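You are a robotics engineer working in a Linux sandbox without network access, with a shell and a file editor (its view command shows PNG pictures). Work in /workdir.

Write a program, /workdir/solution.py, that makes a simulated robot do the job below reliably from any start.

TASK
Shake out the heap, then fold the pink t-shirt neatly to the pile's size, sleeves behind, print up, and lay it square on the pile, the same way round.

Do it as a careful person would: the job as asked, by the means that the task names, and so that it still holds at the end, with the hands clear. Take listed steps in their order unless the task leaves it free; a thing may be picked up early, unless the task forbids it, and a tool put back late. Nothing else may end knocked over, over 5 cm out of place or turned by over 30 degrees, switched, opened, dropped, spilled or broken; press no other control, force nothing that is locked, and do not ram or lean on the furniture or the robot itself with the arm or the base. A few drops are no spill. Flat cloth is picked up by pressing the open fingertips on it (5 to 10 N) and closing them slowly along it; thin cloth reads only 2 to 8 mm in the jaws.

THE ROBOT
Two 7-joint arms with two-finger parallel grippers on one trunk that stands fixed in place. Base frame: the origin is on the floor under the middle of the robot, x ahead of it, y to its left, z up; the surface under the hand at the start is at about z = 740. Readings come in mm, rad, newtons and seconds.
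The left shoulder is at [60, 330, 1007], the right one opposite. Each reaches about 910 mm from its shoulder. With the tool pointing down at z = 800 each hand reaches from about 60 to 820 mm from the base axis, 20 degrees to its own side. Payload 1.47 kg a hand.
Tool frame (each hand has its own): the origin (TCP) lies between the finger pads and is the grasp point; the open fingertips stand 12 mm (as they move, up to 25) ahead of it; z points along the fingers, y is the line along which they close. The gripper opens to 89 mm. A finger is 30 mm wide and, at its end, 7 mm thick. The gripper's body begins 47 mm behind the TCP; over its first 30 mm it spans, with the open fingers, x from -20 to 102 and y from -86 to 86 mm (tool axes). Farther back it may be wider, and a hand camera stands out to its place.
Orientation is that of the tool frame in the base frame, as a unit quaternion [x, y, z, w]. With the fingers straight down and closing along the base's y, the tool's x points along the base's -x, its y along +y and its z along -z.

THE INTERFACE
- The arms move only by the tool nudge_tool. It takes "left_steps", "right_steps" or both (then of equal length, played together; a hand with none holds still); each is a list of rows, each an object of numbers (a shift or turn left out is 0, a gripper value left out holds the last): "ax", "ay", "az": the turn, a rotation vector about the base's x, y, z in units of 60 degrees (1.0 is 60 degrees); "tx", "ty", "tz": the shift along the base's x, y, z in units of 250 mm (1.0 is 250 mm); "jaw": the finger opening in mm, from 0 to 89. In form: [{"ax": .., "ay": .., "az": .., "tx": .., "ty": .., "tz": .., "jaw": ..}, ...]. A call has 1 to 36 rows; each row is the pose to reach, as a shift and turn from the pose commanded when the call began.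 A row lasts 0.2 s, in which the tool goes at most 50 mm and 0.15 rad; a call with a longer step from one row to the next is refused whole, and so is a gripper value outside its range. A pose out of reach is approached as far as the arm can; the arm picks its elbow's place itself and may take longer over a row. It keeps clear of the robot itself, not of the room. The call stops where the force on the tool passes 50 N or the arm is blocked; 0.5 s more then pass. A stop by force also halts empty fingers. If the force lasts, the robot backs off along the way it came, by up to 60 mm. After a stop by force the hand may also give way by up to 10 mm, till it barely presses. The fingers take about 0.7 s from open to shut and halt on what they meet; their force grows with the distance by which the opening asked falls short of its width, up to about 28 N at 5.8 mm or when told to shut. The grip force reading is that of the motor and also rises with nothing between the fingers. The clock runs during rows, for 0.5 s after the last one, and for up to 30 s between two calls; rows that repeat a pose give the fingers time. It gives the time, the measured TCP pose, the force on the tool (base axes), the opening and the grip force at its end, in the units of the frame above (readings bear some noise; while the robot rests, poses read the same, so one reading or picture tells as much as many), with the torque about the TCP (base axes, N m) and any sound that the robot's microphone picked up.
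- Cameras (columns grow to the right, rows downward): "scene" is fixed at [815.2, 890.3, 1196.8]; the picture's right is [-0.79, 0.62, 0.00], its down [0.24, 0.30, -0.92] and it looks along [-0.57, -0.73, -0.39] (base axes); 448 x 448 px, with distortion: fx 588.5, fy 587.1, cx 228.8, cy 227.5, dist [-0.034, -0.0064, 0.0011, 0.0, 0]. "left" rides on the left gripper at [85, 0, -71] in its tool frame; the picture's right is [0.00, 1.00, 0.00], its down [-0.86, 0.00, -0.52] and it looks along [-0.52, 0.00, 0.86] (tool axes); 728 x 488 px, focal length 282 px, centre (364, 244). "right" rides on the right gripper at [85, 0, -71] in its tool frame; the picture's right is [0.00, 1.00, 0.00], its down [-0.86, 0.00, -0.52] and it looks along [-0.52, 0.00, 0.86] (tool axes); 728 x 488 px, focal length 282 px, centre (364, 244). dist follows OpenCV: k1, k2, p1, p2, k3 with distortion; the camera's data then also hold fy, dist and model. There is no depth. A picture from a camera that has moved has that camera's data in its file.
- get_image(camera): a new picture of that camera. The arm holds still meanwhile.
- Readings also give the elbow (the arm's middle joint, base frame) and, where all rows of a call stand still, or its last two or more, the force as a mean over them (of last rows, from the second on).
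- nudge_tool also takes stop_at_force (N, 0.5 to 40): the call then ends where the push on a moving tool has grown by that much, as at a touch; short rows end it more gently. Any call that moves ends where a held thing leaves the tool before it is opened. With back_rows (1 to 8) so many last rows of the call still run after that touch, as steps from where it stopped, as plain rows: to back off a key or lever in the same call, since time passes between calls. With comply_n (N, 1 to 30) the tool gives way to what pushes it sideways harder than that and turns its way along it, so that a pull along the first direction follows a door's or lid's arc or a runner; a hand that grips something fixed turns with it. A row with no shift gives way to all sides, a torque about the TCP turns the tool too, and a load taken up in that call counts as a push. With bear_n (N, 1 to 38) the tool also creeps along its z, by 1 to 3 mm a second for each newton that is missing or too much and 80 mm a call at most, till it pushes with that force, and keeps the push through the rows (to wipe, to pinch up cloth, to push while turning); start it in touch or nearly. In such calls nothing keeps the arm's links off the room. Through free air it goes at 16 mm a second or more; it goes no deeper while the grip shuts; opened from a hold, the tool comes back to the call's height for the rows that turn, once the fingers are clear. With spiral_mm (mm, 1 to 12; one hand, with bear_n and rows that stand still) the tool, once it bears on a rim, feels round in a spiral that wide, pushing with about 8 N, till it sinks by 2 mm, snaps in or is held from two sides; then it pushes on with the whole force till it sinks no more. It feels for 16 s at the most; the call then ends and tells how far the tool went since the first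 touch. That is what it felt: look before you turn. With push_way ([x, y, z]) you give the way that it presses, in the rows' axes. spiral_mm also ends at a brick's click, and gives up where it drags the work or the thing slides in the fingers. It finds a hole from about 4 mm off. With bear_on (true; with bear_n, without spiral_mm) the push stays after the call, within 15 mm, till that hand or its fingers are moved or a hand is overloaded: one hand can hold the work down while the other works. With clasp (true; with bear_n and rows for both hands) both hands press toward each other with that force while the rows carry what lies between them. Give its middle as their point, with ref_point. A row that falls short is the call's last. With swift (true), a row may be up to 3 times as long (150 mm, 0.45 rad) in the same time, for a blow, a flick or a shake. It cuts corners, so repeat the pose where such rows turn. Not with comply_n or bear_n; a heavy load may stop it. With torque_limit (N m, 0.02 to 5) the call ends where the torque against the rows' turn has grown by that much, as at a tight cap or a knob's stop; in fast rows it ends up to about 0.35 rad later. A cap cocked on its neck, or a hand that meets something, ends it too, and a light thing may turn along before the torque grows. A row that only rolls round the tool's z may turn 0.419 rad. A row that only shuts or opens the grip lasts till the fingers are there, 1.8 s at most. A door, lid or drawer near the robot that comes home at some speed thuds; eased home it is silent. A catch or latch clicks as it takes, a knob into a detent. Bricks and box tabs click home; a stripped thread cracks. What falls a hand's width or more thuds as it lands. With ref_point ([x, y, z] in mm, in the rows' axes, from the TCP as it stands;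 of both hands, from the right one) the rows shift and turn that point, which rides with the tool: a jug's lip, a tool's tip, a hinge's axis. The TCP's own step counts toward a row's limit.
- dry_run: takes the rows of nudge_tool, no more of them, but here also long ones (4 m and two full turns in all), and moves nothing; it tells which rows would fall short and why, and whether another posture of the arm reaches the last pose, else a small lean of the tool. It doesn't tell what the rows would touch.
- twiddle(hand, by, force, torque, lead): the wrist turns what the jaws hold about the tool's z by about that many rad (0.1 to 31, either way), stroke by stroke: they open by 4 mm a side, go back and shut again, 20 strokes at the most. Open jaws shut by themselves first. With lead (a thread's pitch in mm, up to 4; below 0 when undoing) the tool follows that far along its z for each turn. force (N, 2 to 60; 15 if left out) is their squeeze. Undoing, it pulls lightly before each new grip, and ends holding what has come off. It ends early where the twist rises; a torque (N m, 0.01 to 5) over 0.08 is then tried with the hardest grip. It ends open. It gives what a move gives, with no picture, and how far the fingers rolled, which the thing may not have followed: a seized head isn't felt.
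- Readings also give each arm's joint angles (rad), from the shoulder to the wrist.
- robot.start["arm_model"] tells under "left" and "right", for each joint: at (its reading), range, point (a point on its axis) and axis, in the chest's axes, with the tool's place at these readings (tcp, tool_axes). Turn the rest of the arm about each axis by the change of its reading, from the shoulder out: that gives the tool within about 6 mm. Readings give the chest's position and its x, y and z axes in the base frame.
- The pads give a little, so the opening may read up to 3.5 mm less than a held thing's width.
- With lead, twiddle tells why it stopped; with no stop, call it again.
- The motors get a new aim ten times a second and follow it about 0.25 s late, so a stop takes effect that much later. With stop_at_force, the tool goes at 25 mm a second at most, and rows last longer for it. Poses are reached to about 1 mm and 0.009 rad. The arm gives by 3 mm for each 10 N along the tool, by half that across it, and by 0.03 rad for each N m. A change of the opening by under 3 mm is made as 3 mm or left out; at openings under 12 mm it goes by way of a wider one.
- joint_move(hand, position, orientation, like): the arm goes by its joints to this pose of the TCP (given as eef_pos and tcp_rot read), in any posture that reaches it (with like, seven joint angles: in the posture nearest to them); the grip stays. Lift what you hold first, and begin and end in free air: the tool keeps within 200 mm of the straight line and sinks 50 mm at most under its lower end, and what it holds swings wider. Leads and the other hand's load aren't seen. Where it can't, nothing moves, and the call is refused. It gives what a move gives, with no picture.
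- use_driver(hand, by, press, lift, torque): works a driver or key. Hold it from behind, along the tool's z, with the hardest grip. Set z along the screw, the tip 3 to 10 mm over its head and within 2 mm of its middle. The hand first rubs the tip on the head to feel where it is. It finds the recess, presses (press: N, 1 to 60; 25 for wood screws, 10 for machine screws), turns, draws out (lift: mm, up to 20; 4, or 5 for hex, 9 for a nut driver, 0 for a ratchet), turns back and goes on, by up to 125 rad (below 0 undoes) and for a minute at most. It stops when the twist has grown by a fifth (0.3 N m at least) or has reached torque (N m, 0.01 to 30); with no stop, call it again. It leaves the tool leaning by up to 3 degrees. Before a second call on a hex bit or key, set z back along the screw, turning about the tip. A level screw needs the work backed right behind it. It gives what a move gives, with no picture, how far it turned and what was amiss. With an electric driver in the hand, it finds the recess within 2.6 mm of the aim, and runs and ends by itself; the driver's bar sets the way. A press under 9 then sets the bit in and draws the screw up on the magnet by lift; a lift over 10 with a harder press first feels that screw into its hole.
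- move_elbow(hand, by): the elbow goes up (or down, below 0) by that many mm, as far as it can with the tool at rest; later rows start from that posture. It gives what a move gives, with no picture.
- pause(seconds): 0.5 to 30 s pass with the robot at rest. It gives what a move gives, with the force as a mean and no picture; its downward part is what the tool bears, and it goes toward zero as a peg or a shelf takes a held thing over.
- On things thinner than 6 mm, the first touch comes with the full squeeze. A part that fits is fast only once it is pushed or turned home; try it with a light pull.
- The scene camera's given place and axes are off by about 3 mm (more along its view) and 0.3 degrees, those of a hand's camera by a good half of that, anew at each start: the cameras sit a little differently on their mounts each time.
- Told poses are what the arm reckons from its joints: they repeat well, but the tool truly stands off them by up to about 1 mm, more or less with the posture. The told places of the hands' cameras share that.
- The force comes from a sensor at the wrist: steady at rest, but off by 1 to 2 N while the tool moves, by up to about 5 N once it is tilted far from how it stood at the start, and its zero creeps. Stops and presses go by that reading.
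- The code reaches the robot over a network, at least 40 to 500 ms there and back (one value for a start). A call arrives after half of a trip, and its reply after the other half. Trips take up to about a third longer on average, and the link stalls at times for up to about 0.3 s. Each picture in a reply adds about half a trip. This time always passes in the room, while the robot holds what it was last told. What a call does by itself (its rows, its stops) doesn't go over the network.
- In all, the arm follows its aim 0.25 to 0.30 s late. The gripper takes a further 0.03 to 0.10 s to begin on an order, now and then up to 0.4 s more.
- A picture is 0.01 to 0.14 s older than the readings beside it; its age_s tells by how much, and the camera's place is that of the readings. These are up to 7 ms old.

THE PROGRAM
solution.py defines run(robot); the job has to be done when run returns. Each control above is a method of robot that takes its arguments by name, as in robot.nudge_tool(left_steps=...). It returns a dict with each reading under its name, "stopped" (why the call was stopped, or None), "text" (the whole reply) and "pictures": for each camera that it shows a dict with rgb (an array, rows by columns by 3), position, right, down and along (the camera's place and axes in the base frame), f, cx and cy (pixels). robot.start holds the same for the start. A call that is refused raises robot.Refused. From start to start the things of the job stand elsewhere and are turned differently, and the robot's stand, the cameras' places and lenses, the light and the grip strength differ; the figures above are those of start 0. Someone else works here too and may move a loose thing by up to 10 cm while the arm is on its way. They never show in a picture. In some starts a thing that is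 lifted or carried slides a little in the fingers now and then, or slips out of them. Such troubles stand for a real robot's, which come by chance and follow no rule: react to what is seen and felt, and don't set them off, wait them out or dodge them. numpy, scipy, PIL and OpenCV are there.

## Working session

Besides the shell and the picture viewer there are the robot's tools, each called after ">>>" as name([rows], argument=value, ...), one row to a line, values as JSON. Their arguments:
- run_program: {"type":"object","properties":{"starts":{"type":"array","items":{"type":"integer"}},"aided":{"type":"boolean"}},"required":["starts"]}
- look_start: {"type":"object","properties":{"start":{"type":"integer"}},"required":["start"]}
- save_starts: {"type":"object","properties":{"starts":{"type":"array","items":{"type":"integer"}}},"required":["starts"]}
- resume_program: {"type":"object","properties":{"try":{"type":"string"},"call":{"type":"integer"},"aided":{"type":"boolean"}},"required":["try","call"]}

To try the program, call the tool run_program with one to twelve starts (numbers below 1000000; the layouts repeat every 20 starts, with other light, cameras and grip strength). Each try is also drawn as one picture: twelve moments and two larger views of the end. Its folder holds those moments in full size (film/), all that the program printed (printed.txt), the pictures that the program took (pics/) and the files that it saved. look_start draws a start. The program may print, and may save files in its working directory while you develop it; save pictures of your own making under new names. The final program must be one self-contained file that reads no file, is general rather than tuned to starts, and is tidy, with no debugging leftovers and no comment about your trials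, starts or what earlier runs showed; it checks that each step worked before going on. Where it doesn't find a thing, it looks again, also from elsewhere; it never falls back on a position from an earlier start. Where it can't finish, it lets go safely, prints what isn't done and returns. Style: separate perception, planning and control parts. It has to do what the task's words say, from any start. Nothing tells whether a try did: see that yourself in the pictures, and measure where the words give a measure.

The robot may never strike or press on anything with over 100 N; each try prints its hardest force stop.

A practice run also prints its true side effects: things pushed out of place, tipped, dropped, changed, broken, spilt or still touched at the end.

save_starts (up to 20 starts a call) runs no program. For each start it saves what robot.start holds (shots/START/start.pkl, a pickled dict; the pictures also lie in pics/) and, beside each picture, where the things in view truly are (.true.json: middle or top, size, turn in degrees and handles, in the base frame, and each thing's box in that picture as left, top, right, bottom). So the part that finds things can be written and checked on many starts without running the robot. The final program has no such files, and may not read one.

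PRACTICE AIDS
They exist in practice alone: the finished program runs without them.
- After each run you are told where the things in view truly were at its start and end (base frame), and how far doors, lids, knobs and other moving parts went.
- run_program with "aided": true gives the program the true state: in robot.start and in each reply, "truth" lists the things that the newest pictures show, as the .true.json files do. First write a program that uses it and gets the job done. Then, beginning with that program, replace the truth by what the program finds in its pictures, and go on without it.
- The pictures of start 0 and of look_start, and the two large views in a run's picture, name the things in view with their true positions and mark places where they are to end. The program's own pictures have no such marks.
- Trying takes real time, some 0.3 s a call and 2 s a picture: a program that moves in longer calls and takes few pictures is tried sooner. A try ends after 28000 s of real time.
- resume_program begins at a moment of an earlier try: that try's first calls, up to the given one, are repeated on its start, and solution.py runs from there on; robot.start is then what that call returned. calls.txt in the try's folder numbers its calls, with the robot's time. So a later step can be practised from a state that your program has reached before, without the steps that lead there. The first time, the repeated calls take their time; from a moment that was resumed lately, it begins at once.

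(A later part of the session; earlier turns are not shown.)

View /workdir/view/all_scene.png

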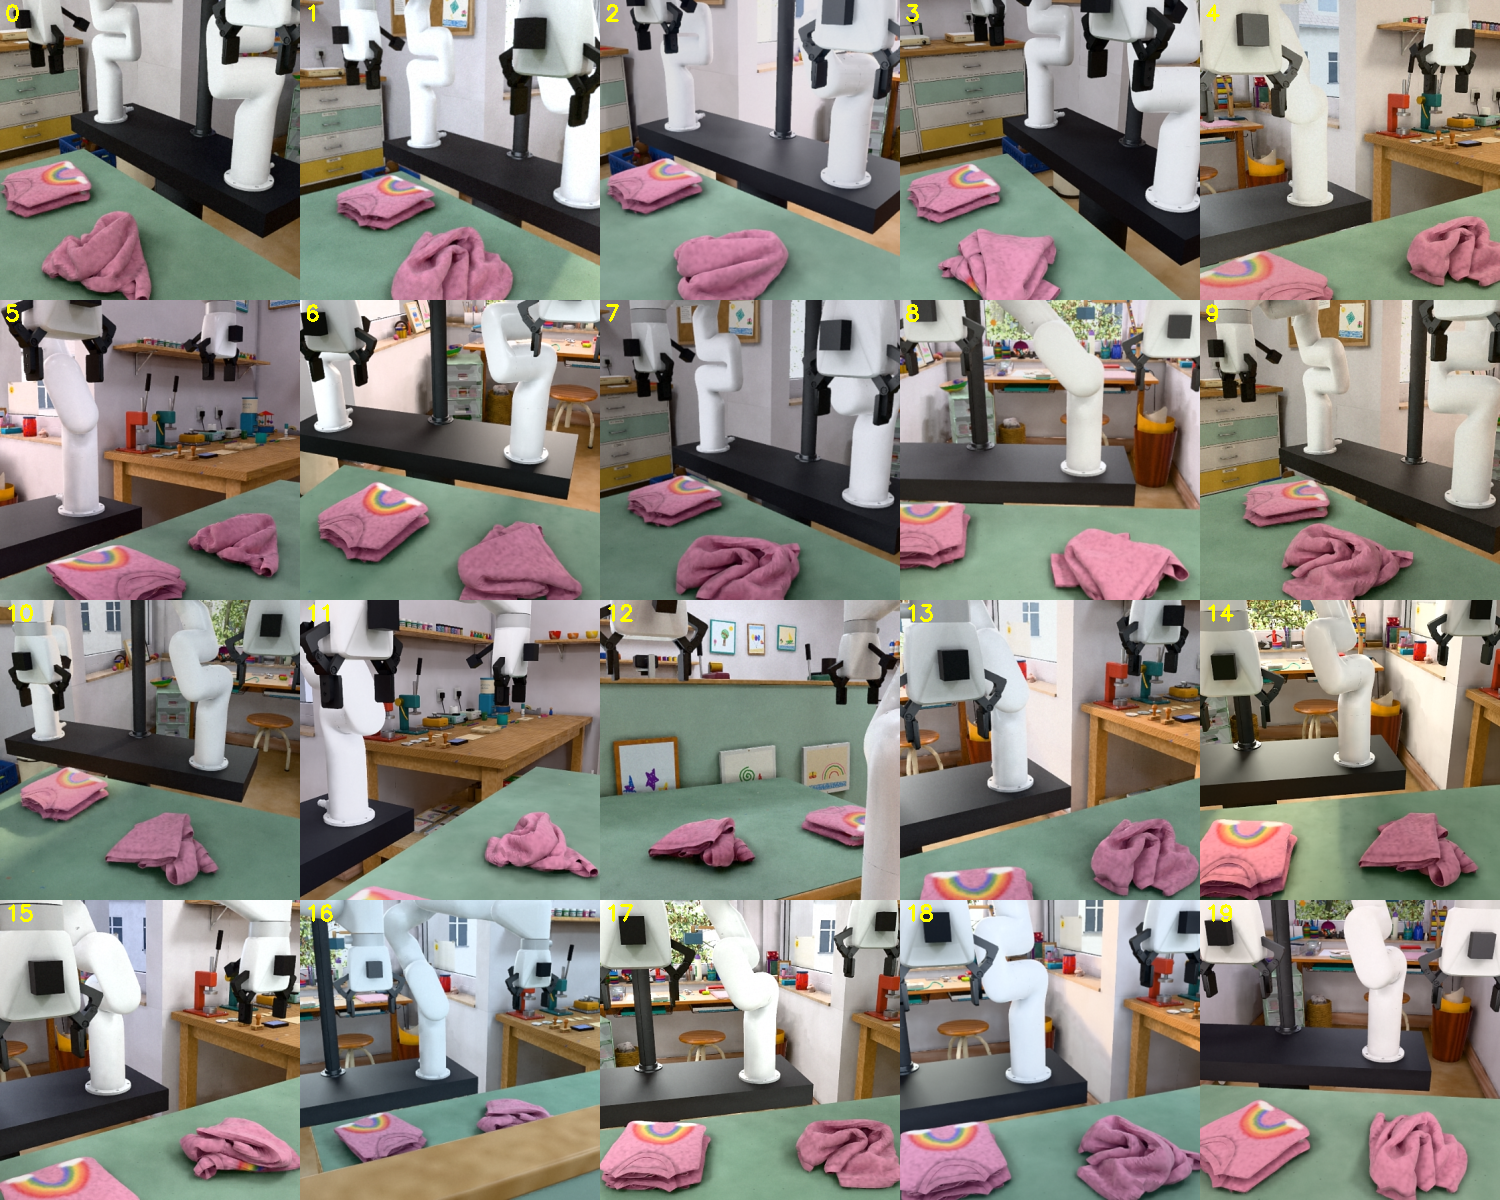

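View /workdir/view/all_left.png

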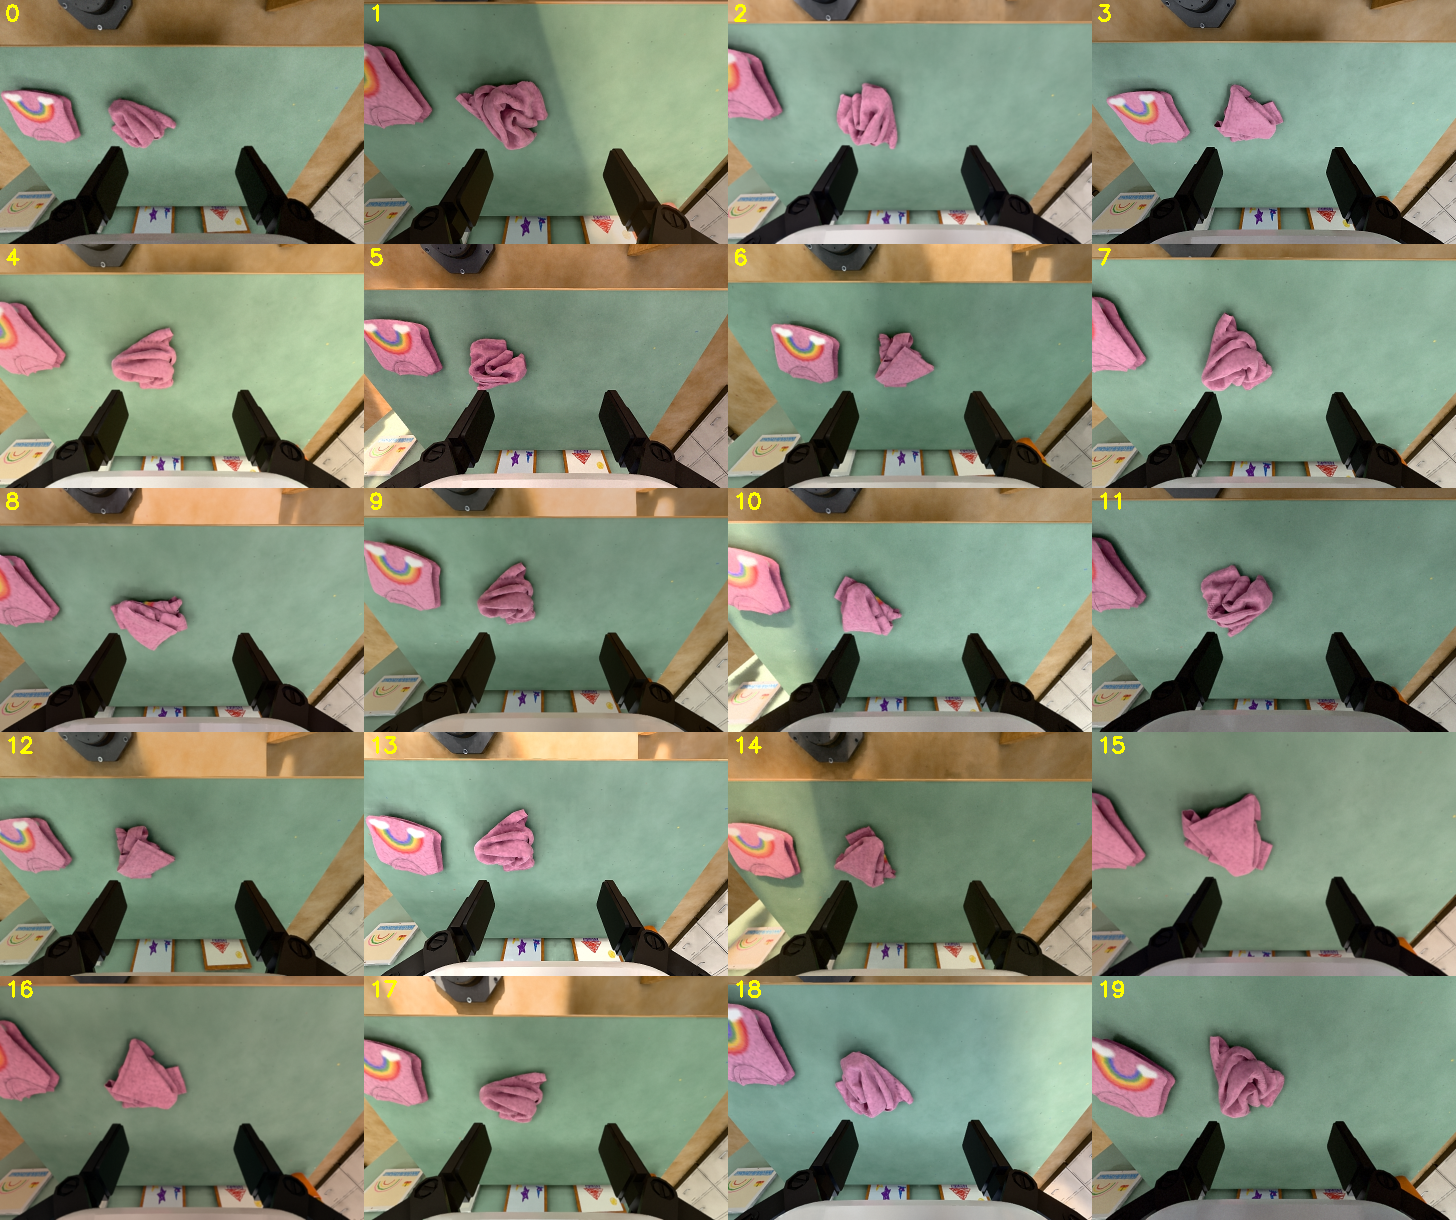

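View /workdir/view/all_right.png

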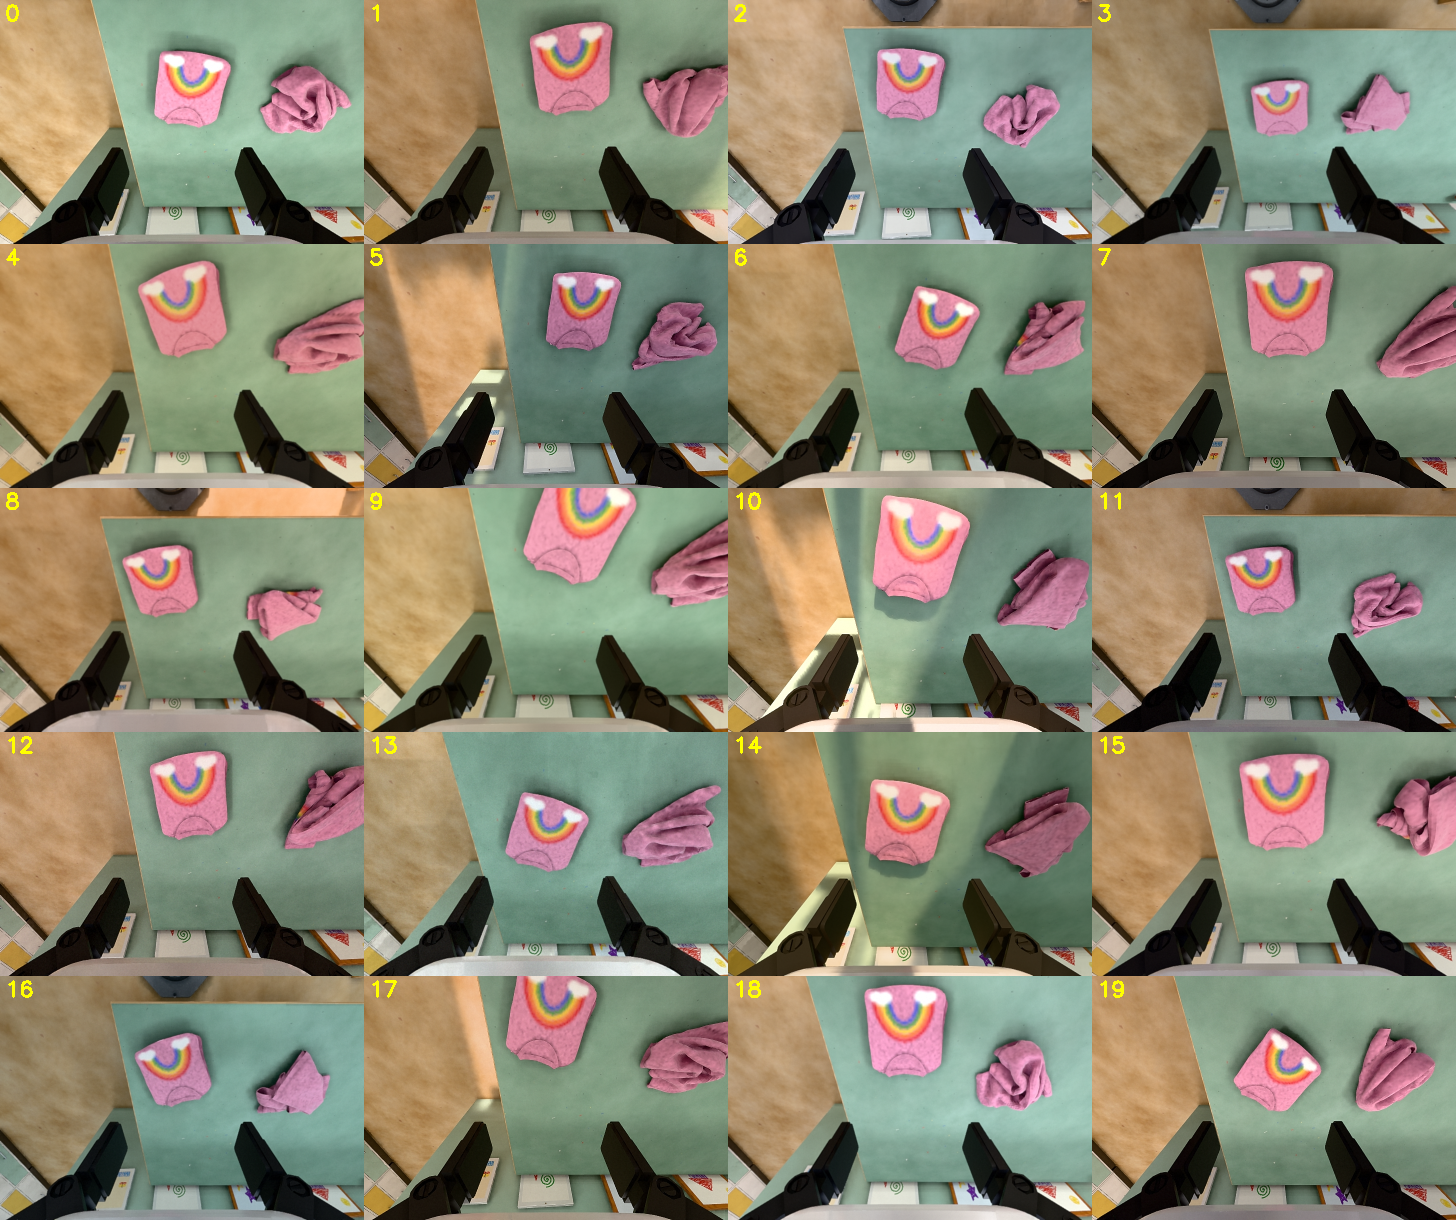

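```bash
cd /workdir; cat > dev/util.py <<'E'
import numpy as np, cv2, pickle, json
def project(p,P):
    d=np.asarray(P,float)-np.asarray(p['position'])
    z=d@np.asarray(p['along']); x=d@np.asarray(p['right'])/z; y=d@np.asarray(p['down'])/z
    if p.get('dist') is not None:
        k1,k2,p1,p2,k3=p['dist']; r2=x*x+y*y; s=1+k1*r2+k2*r2*r2+k3*r2**3
        x,y=x*s+2*p1*x*y+p2*(r2+2*x*x), y*s+p1*(r2+2*y*y)+2*p2*x*y
    return p['cx']+p['f']*x, p['cy']+p.get('fy',p['f'])*y, z
def topdown(p,z=740,x0=100,x1=1000,y0=-250,y1=1150,res=1.0):
    xs=np.arange(x1,x0,-res); ys=np.arange(y1,y0,-res)
    X,Y=np.meshgrid(xs,ys,indexing='ij')
    u,v,d=project(p,np.stack([X,Y,np.full_like(X,z)],-1))
    u[d<=0]=-1
    return cv2.remap(np.ascontiguousarray(p['rgb']),u.astype('f4'),v.astype('f4'),cv2.INTER_LINEAR)
def grid(im,x0=100,x1=1000,y0=-250,y1=1150,res=1.0,step=100):
    im=im.copy()
    for x in range(int(np.ceil(x0/step))*step,x1+1,step):
        r=int((x1-x)/res); cv2.line(im,(0,r),(im.shape[1],r),(255,255,255),1); cv2.putText(im,str(x),(2,r-2),0,0.45,(255,255,0),1)
    for y in range(int(np.ceil(y0/step))*step,y1+1,step):
        c=int((y1-y)/res); cv2.line(im,(c,0),(c,im.shape[0]),(255,255,255),1); cv2.putText(im,str(y),(c+2,12),0,0.45,(255,255,0),1)
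    return im
E
python3 - <<'E'
import sys; sys.path.insert(0,'dev')
from util import *
ims=[]
for i in (3,5):
    s=pickle.load(open(f'shots/{i}/start.pkl','rb'))
    ims.append(np.hstack([grid(topdown(s['pictures'][c],res=2),res=2) for c in ('left','right')]))
cv2.imwrite('view/td.png',np.vstack(ims)[:,:,::-1])
E
```

```text
(no output)
```

View /workdir/view/td.png

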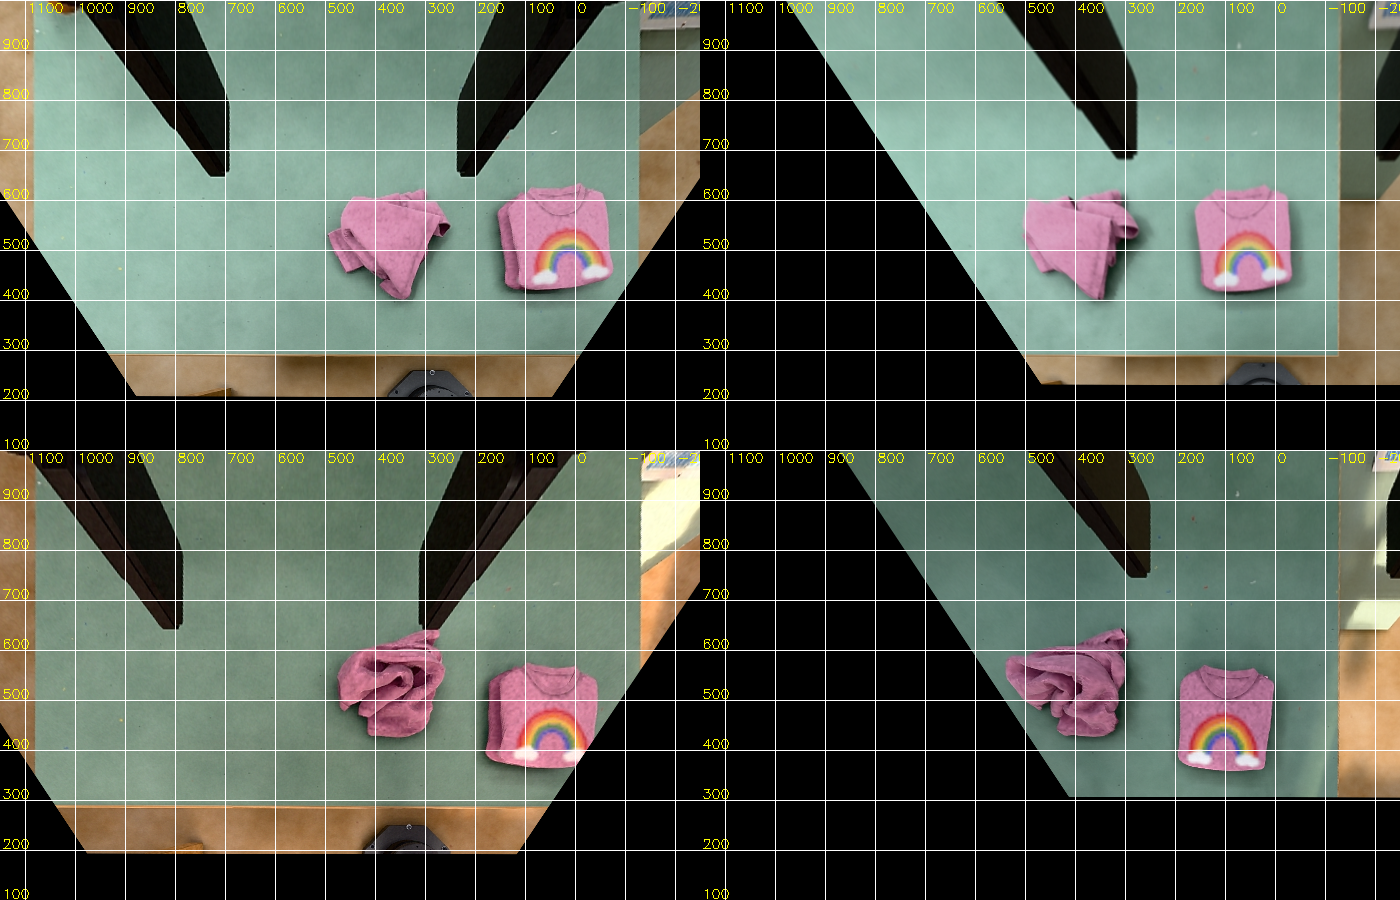

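>>> look_start(start=12)

```text
time: 0.0
left_eef_pos: [351.3, 536.2, 1101.0]
left_tcp_rot: [0.0, 1.0, 0.0, 0.0]
left_wrist_force: [0.0, 0.0, 0.0]
left_torque: [0.0, 0.0, 0.0]
left_opening: 88.8
left_grip_force: 0.1
left_joint angles: [-0.887, -0.415, 0.209, 2.051, 0.084, 1.497, 2.44]
left_elbow: [23.8, 268.1, 1296.0]
right_eef_pos: [506.5, 16.0, 1055.6]
right_tcp_rot: [0.0, 1.0, 0.0, 0.0]
right_wrist_force: [0.0, 0.0, 0.0]
right_torque: [0.0, 0.0, 0.0]
right_opening: 88.8
right_grip_force: 0.1
right_joint angles: [0.489, 0.316, 0.215, 1.391, -0.066, 1.443, -2.44]
right_elbow: [178.0, -255.1, 1270.0]
chest position: [-0.3, -0.0, 1007.0]
chest axes: [[1.0, 0.0, 0.0], [0.0, 1.0, 0.0], [0.0, 0.0, 1.0]]
pictures: runs/002_start12/pics/000_scene.png, runs/002_start12/pics/000_right.png, runs/002_start12/pics/000_left.png
```

View /workdir/runs/002_start12/pics/000_scene.png

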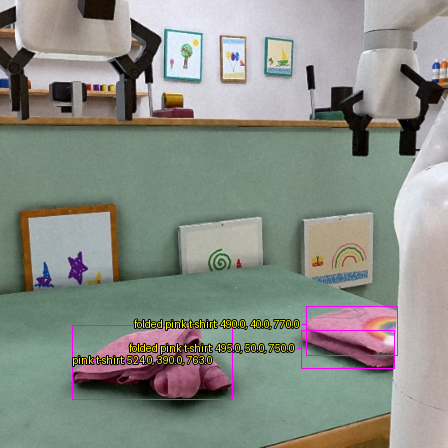

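```bash
cd /workdir; which gcc cc g++ clang tcc; pip list 2>/dev/null | head -40; cat > dev/lib0.py <<'E'
import time
import numpy as np, cv2
from scipy.spatial.transform import Rotation as Rot
DOWN = Rot.from_quat([0, 1, 0, 0])
SH = {'left': np.array([60., 330.]), 'right': np.array([60., -330.])}
def rot_of(yaw, tilt):
    return Rot.from_rotvec([tilt[0], tilt[1], 0]) * Rot.from_rotvec([0, 0, yaw]) * DOWN
def lean(az_deg, deg):
    """fingers lean toward azimuth"""
    a = np.radians(az_deg)
    return np.radians(deg) * np.array([np.sin(a), -np.cos(a)])
class Rig:
    def __init__(s, robot):
        s.r = robot; s.last = robot.start; s.st = {}
        for h in ('left', 'right'):
            p = np.array(s.last[h + '_eef_pos']); R = Rot.from_quat(s.last[h + '_tcp_rot'])
            z = R.apply([0, 0, 1]); ax = np.cross([0, 0, -1], z); n = np.linalg.norm(ax)
            t = ax / n * np.arctan2(n, -z[2]) if n > 1e-6 else np.zeros(3)
            yaw = (Rot.from_rotvec(t).inv() * R * DOWN.inv()).as_rotvec()[2]
            az = np.arctan2(*(p[:2] - SH[h])[::-1])
            yaw = az + (yaw - az - 0.2) % (2 * np.pi) + 0.2 - 2 * np.pi
            s.st[h] = np.r_[p, yaw, t[:2], s.last[h + '_opening']]
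    def pos(s, h): return np.array(s.last[h + '_eef_pos'])
    def wp(s, base, p=None, yaw=None, tilt=None, jaw=None, d=None):
        q = base.copy()
        if p is not None: q[:3] = p
        if d is not None: q[:3] += d
        if yaw is not None: q[3] = np.radians(yaw)
        if tilt is not None: q[4:6] = tilt
        if jaw is not None: q[6] = jaw
        return q
    def go(s, *legs, step=45., turn=0.14, **kw):
        """each leg: dict(left=dict(...), right=dict(...), n=rows, step=)"""
        hands = sorted({h for l in legs for h in l if h in ('left', 'right')})
        cur = {h: s.st[h].copy() for h in hands}; rows = {h: [] for h in hands}
        for l in legs:
            nxt = {h: s.wp(cur[h], **l.get(h, {})) for h in hands}
            n = l.get('n')
            if n is None:
                n = max(max(np.linalg.norm(nxt[h][:3] - cur[h][:3]) / l.get('step', step), np.linalg.norm(nxt[h][3:6] - cur[h][3:6]) / turn) for h in hands)
                n = max(1, int(np.ceil(n)))
            for h in hands:
                rows[h] += [cur[h] + (nxt[h] - cur[h]) * (i + 1) / n for i in range(n)]
            cur = nxt
        return s.play(rows, **kw)
    def play(s, rows, **kw):
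        hands = list(rows); N = len(rows[hands[0]]); i = 0
        while i < N:
            j = min(N, i + 36)
            while any(np.linalg.norm(q[3:6] - s.st[h][3:6]) > 2.9 for h in hands for q in rows[h][i:j]): j -= 1
            args = {}
            for h in hands:
                p0 = s.pos(h); R0 = Rot.from_quat(s.last[h + '_tcp_rot']); out = []
                if np.linalg.norm(p0 - s.st[h][:3]) < 4:
                    p0 = s.st[h][:3]; R0 = rot_of(s.st[h][3], s.st[h][4:6])
                jaw = s.st[h][6]
                for q in rows[h][i:j]:
                    t = (q[:3] - p0) / 250; a = (rot_of(q[3], q[4:6]) * R0.inv()).as_rotvec() / np.radians(60)
                    row = dict(tx=t[0], ty=t[1], tz=t[2], ax=a[0], ay=a[1], az=a[2])
                    if abs(q[6] - jaw) > 1e-6: row['jaw'] = jaw = float(np.clip(q[6], 0, 89))
                    out.append({k: float(v) for k, v in row.items()})
                args[h + '_steps'] = out
            t0 = time.time()
            s.last = s.r.nudge_tool(**args, **kw)
            for h in hands:
                s.st[h] = rows[h][j - 1].copy()
                err = np.linalg.norm(s.pos(h) - s.st[h][:3])
                aerr = (rot_of(s.st[h][3], s.st[h][4:6]) * Rot.from_quat(s.last[h + '_tcp_rot']).inv()).magnitude()
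                print(f"t={s.last['time']:.1f} real={time.time()-t0:.1f} n={j-i} {h} {s.last[h+'_eef_pos']} err={err:.1f} aerr={aerr:.3f} F={s.last[h+'_wrist_force']} jaw={s.last[h+'_opening']} g={s.last[h+'_grip_force']} stop={s.last['stopped']} pics={list(s.last.get('pictures',{}))}")
                if err > 4 or s.last['stopped'] or 'bear_n' in kw: s.st[h][:3] = s.pos(h)
            if s.last['stopped']: break
            i = j
        return s.last
    def pic(s, cam):
        t0 = time.time(); r = s.r.get_image(camera=cam)
        print('pic', cam, f'real={time.time()-t0:.1f}', r.get('truth', [None])[:1])
        return r['pictures'][cam]
E
cat > dev/exp.sh <<'E'
#!/bin/bash
cat /workdir/dev/lib0.py - > /workdir/solution.py
E
chmod +x dev/exp.sh
dev/exp.sh <<'E'
def run(robot):
    g = Rig(robot)
    sh = [t for t in robot.start['truth'] if t['name']=='pink t-shirt'][0]
    c = np.array(sh['centre'])
    r = g.go(dict(left=dict(p=[c[0], c[1], 860], yaw=-90), right=dict(p=[420,-150,1000], yaw=0)))
    print(r['text'])
    g.go(dict(left=dict(p=[c[0], c[1], 775])), step=20, stop_at_force=6)
    g.go(dict(left=dict(jaw=0), n=6), dict(left={}, n=2))
    g.pic('left')
    g.go(dict(left=dict(p=[480, 380, 1300])), dict(left={}, n=4))
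    g.pic('scene')
    g.go(dict(right=dict(p=[400,0,1000], yaw=60, tilt=lean(80,55))))
    g.pic('right'); g.pic('left')
E
```

```text
which: no gcc in (/usr/local/sbin:/usr/local/bin:/usr/sbin:/usr/bin:/sbin:/bin)
which: no cc in (/usr/local/sbin:/usr/local/bin:/usr/sbin:/usr/bin:/sbin:/bin)
which: no g++ in (/usr/local/sbin:/usr/local/bin:/usr/sbin:/usr/bin:/sbin:/bin)
which: no clang in (/usr/local/sbin:/usr/local/bin:/usr/sbin:/usr/bin:/sbin:/bin)
which: no tcc in (/usr/local/sbin:/usr/local/bin:/usr/sbin:/usr/bin:/sbin:/bin)
```

>>> run_program(starts=[0], aided=true)

```text
start 0: the program ran to its end; ended at 19 s after 9 calls; force stops 0; side effects: tee is still touched; picture: runs/003_start0/film.png
truly, at the start (base frame, mm): pink t-shirt middle [530.0, 390.0, 765.0], its own corners (two of the hem, then the upper outer ends) [[517.0, 361.0, 741.0], [546.0, 286.0, 741.0], [504.0, 313.0, 745.0], [540.0, 450.0, 748.0]], the middle of its top edge [452.0, 316.0, 742.0], 25% lying open; folded pink t-shirt middle [501.0, 77.0, 770.0], turned -98.0 degrees; folded pink t-shirt middle [506.0, 81.0, 750.0], turned -101.0 degrees
truly, at the end (base frame, mm): pink t-shirt middle [484.0, 380.0, 1266.0], its own corners (two of the hem, then the upper outer ends) [[484.0, 345.0, 1263.0], [485.0, 280.0, 1236.0], [469.0, 302.0, 1269.0], [501.0, 440.0, 1231.0]], the middle of its top edge [449.0, 303.0, 1225.0], 17% lying open; folded pink t-shirt middle [501.0, 77.0, 770.0], turned -98.0 degrees; folded pink t-shirt middle [506.0, 81.0, 750.0], turned -101.0 degrees
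 1287.2]
right_eef_pos: [419.6, -150.3, 999.8]
right_tcp_rot: [0.0, 1.0, 0.001, 0.0]
right_wrist_force: [-0.3, 0.2, 0.0]
right_torque: [-0.04, -0.05, 0.0]
right_opening: 88.9
right_grip_force: 0.1
right_joint angles: [0.518, -0.248, -0.051, 2.204, -0.012, 1.183, -2.667]
right_elbow: [43.1, -343.1, 1303.9]
left joints allow a turn about the tool's z of: [5.236, -1.571]
right joints allow a turn about the tool's z of: [5.934, -0.349]
chest position: [0.1, -0.0, 1006.8]
chest axes: [[1.0, -0.0001, -0.0001], [0.0001, 1.0, 0.0], [0.0001, 0.0, 1.0]]
t=7.1 real=17.9 n=5 left [529.7, 389.6, 775.3] err=0.6 aerr=0.003 F=[-0.3, -0.2, 0.8] jaw=88.9 g=0.4 stop=None pics=[]
t=11.4 real=49.0 n=8 left [530.7, 390.1, 777.9] err=3.0 aerr=0.005 F=[-0.1, 0.0, 5.9] jaw=16.3 g=25.3 stop=None pics=[]
pic left real=3.1 [{'name': 'pink t-shirt', 'centre': [535.0, 391.0, 758.0], 'corners': [[473.0, 303.0, 746.0], [563.0, 285.0, 743.0], [580.0, 461.0, 754.0], [523.0, 522.0, 752.0]], 'top_z': 807.0, 'own_corners': [[533.0, 354.0, 743.0], [552.0, 285.0, 742.0], [514.0, 312.0, 752.0], [540.0, 455.0, 749.0]], 'lies_open': 0.21, 'neck': [467.0, 320.0, 744.0]}]
t=15.5 real=56.7 n=16 left [480.6, 380.4, 1299.9] err=0.7 aerr=0.003 F=[-0.1, -0.1, -0.6] jaw=16.0 g=23.7 stop=None pics=[]
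pic scene real=3.3 [{'name': 'pink t-shirt', 'centre': [484.0, 380.0, 1266.0], 'corners': [[424.0, 334.0, 1244.0], [497.0, 279.0, 1236.0], [556.0, 351.0, 1222.0], [481.0, 495.0, 1221.0]], 'top_z': 1328.0, 'own_corners': [[484.0, 345.0, 1263.0], [486.0, 280.0, 1236.0], [469.0, 302.0, 1269.0], [501.0, 440.0, 1231.0]], 'lies_open': 0.17, 'neck': [449.0, 303.0, 1225.0]}]
t=18.6 real=34.0 n=11 right [399.3, 0.0, 999.6] err=0.8 aerr=0.005 F=[-0.7, -1.6, 2.0] jaw=88.9 g=0.2 stop=None pics=[]
pic right real=2.8 [{'name': 'pink t-shirt', 'centre': [484.0, 380.0, 1266.0], 'corners': [[438.0, 446.0, 1241.0], [464.0, 280.0, 1248.0], [554.0, 346.0, 1213.0], [481.0, 495.0, 1221.0]], 'top_z': 1328.0, 'own_corners': [[484.0, 345.0, 1263.0], [486.0, 280.0, 1236.0], [469.0, 302.0, 1269.0], [501.0, 440.0, 1231.0]], 'lies_open': 0.17, 'neck': [449.0, 303.0, 1225.0]}]
pic left real=3.3 [{'name': 'pink t-shirt', 'centre': [484.0, 380.0, 1266.0], 'corners': [[424.0, 334.0, 1244.0], [497.0, 279.0, 1236.0], [556.0, 351.0, 1222.0], [481.0, 495.0, 1221.0]], 'top_z': 1328.0, 'own_corners': [[484.0, 345.0, 1263.0], [486.0, 280.0, 1236.0], [469.0, 302.0, 1269.0], [500.0, 440.0, 1231.0]], 'lies_open': 0.17, 'neck': [449.0, 303.0, 1225.0]}]
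```

View /workdir/runs/003_start0/film.png

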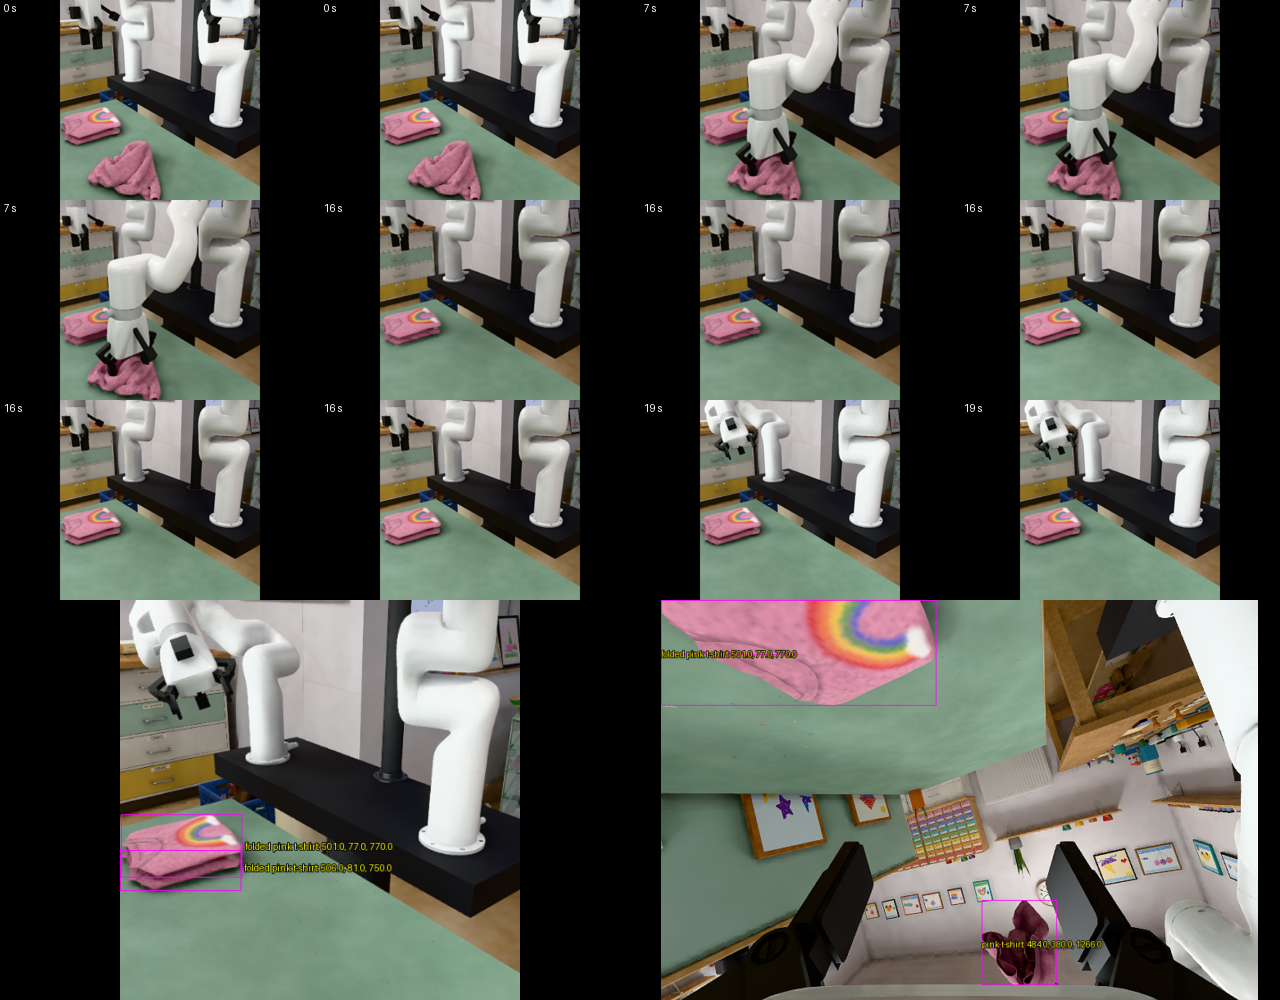

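```bash
cd /workdir; ls -R runs/003_start0; cat runs/003_start0/calls.txt; head -30 runs/003_start0/printed.txt
```

```text
runs/003_start0:
calls.txt
film
film.png
pics
printed.txt
solution.py

runs/003_start0/film:
00_0s.png
01_0s.png
02_7s.png
03_7s.png
04_7s.png
05_16s.png
06_16s.png
07_16s.png
08_16s.png
09_16s.png
10_19s.png
11_19s.png

runs/003_start0/pics:
000_left.json
000_left.png
000_right.json
000_right.png
000_scene.json
000_scene.png
005_left.json
005_left.png
008_scene.json
008_scene.png
010_right.json
010_right.png
011_left.json
011_left.png
1 3.1 s nudge_tool
2 7.1 s nudge_tool
3 11.4 s nudge_tool
4 11.5 s get_image
5 15.5 s nudge_tool
6 15.6 s get_image
7 18.6 s nudge_tool
8 18.7 s get_image
9 18.9 s get_image
t=3.1 real=2.9 n=12 left [530.7, 389.9, 859.9] err=0.7 aerr=0.005 F=[-0.2, -0.3, -0.6] jaw=88.9 g=0.0 stop=None pics=[]
t=3.1 real=2.9 n=12 right [419.6, -150.3, 999.8] err=0.5 aerr=0.002 F=[-0.3, 0.2, 0.0] jaw=88.9 g=0.1 stop=None pics=[]
time: 3.1
left_eef_pos: [530.7, 389.9, 859.9]
left_tcp_rot: [0.708, 0.706, 0.002, 0.001]
left_wrist_force: [-0.2, -0.3, -0.6]
left_torque: [0.02, -0.04, 0.0]
left_opening: 88.9
left_grip_force: 0.0
left_joint angles: [-0.642, 0.18, 0.529, 2.182, -0.127, 0.806, 1.534]
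left_elbow: [153.1, 366.9, 1287.2]
right_eef_pos: [419.6, -150.3, 999.8]
right_tcp_rot: [0.0, 1.0, 0.001, 0.0]
right_wrist_force: [-0.3, 0.2, 0.0]
right_torque: [-0.04, -0.05, 0.0]
right_opening: 88.9
right_grip_force: 0.1
right_joint angles: [0.518, -0.248, -0.051, 2.204, -0.012, 1.183, -2.667]
right_elbow: [43.1, -343.1, 1303.9]
left joints allow a turn about the tool's z of: [5.236, -1.571]
right joints allow a turn about the tool's z of: [5.934, -0.349]
chest position: [0.1, -0.0, 1006.8]
chest axes: [[1.0, -0.0001, -0.0001], [0.0001, 1.0, 0.0], [0.0001, 0.0, 1.0]]
t=7.1 real=17.9 n=5 left [529.7, 389.6, 775.3] err=0.6 aerr=0.003 F=[-0.3, -0.2, 0.8] jaw=88.9 g=0.4 stop=None pics=[]
t=11.4 real=49.0 n=8 left [530.7, 390.1, 777.9] err=3.0 aerr=0.005 F=[-0.1, 0.0, 5.9] jaw=16.3 g=25.3 stop=None pics=[]
pic left real=3.1 [{'name': 'pink t-shirt', 'centre': [535.0, 391.0, 758.0], 'corners': [[473.0, 303.0, 746.0], [563.0, 285.0, 743.0], [580.0, 461.0, 754.0], [523.0, 522.0, 752.0]], 'top_z': 807.0, 'own_corners': [[533.0, 354.0, 743.0], [552.0, 285.0, 742.0], [514.0, 312.0, 752.0], [540.0, 455.0, 749.0]], 'lies_open': 0.21, 'neck': [467.0, 320.0, 744.0]}]
t=15.5 real=56.7 n=16 left [480.6, 380.4, 1299.9] err=0.7 aerr=0.003 F=[-0.1, -0.1, -0.6] jaw=16.0 g=23.7 stop=None pics=[]
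pic scene real=3.3 [{'name': 'pink t-shirt', 'centre': [484.0, 380.0, 1266.0], 'corners': [[424.0, 334.0, 1244.0], [497.0, 279.0, 1236.0], [556.0, 351.0, 1222.0], [481.0, 495.0, 1221.0]], 'top_z': 1328.0, 'own_corners': [[484.0, 345.0, 1263.0], [486.0, 280.0, 1236.0], [469.0, 302.0, 1269.0], [501.0, 440.0, 1231.0]], 'lies_open': 0.17, 'neck': [449.0, 303.0, 1225.0]}]
t=18.6 real=34.0 n=11 right [399.3, 0.0, 999.6] err=0.8 aerr=0.005 F=[-0.7, -1.6, 2.0] jaw=88.9 g=0.2 stop=None pics=[]
pic right real=2.8 [{'name': 'pink t-shirt', 'centre': [484.0, 380.0, 1266.0], 'corners': [[438.0, 446.0, 1241.0], [464.0, 280.0, 1248.0], [554.0, 346.0, 1213.0], [481.0, 495.0, 1221.0]], 'top_z': 1328.0, 'own_corners': [[484.0, 345.0, 1263.0], [486.0, 280.0, 1236.0], [469.0, 302.0, 1269.0], [501.0, 440.0, 1231.0]], 'lies_open': 0.17, 'neck': [449.0, 303.0, 1225.0]}]
```

```bash
cd /workdir; cat >> dev/lib0.py <<'E'
def project(p,P):
    d=np.asarray(P,float)-np.asarray(p['position'])
    z=d@np.asarray(p['along']); x=d@np.asarray(p['right'])/z; y=d@np.asarray(p['down'])/z
    return p['cx']+p['f']*x, p['cy']+p['f']*y, z
X1,Y1,RES=1000,1000,1.5
def topdown(p,z=745):
    X,Y=np.meshgrid(np.arange(X1,250,-RES),np.arange(Y1,-150,-RES),indexing='ij')
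    u,v,d=project(p,np.stack([X,Y,np.full_like(X,z)],-1)); u[d<=0]=-1
    return cv2.remap(np.ascontiguousarray(p['rgb']),u.astype('f4'),v.astype('f4'),cv2.INTER_LINEAR)
def to_xy(cr): cr=np.asarray(cr,float); return np.stack([X1-cr[...,1]*RES,Y1-cr[...,0]*RES],-1)
def shirt_outline(p):
    t=topdown(p).astype(float); m=((t[...,0]-t[...,1])>0.1*(t[...,0]+t[...,1])/2)&(t[...,2]>t[...,1]*0.9)&(t.sum(-1)>90)
    m[int((X1-295)/RES):]=0
    m=cv2.morphologyEx(m.astype('u1'),cv2.MORPH_CLOSE,np.ones((3,3)))
    cs=[c for c in cv2.findContours(m,cv2.RETR_EXTERNAL,cv2.CHAIN_APPROX_NONE)[0] if to_xy(c[:,0]).mean(0)[1]>215]
    return to_xy(max(cs,key=cv2.contourArea)[:,0])
def yaw_near(g,h,p,deg):
    az=np.degrees(np.arctan2(*(np.array(p[:2])-SH[h])[::-1])); cur=np.degrees(g.st[h][3])
    c=[deg+180*k for k in range(-4,4) if -320<deg+180*k-az<-35]
    return min(c,key=lambda a:abs(a-cur))
def survey(g,y=450):
    g.go(dict(left=dict(p=[500,y,1200],yaw=-180,tilt=lean(0,15),jaw=89)))
    return g.pic('left')
def truth(g):
    return [t for t in g.last['truth'] if t['name']=='pink t-shirt'][0]
E
dev/exp.sh <<'E'
def run(robot):
    g = Rig(robot)
    g.go(dict(right=dict(p=[400,-200,1050])))
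    o = shirt_outline(survey(g)); c=o.mean(0)
    tip=o[np.argmax(np.linalg.norm(o-c,axis=1))]; u=(tip-c)/np.linalg.norm(tip-c)
    p=tip-u*18
    yaw=yaw_near(g,'left',p,np.degrees(np.arctan2(u[1],u[0])))
    print(c,tip,yaw)
    g.go(dict(left=dict(p=[*p,860],yaw=yaw,tilt=[0,0],jaw=50)),dict(left=dict(p=[*p,785])))
    g.pic('left')
    g.go(dict(left=dict(p=[*p,745])),stop_at_force=5)
    g.go(dict(left=dict(jaw=0),n=4),bear_n=6)
    g.go(dict(left=dict(p=[*p,900])),dict(left=dict(p=[480,420,1350]),right=dict(p=[450,-120,1050],yaw=0,tilt=lean(90,80))))
    g.pic('right'); g.pic('left')
    g.go(*[dict(left=dict(p=[480,420,z]),n=1) for z in (1250,1250,1350,1350,1250,1250,1350,1350)],swift=True)
    g.pic('right')
    g.go(dict(left=dict(p=[480,750,1200])),dict(left=dict(p=[480,700,950])),dict(left=dict(p=[480,280,790])),dict(left=dict(jaw=50),n=1))
    g.go(dict(left=dict(p=[480,280,900])))
    survey(g)
E
```

```text
(no output)
```

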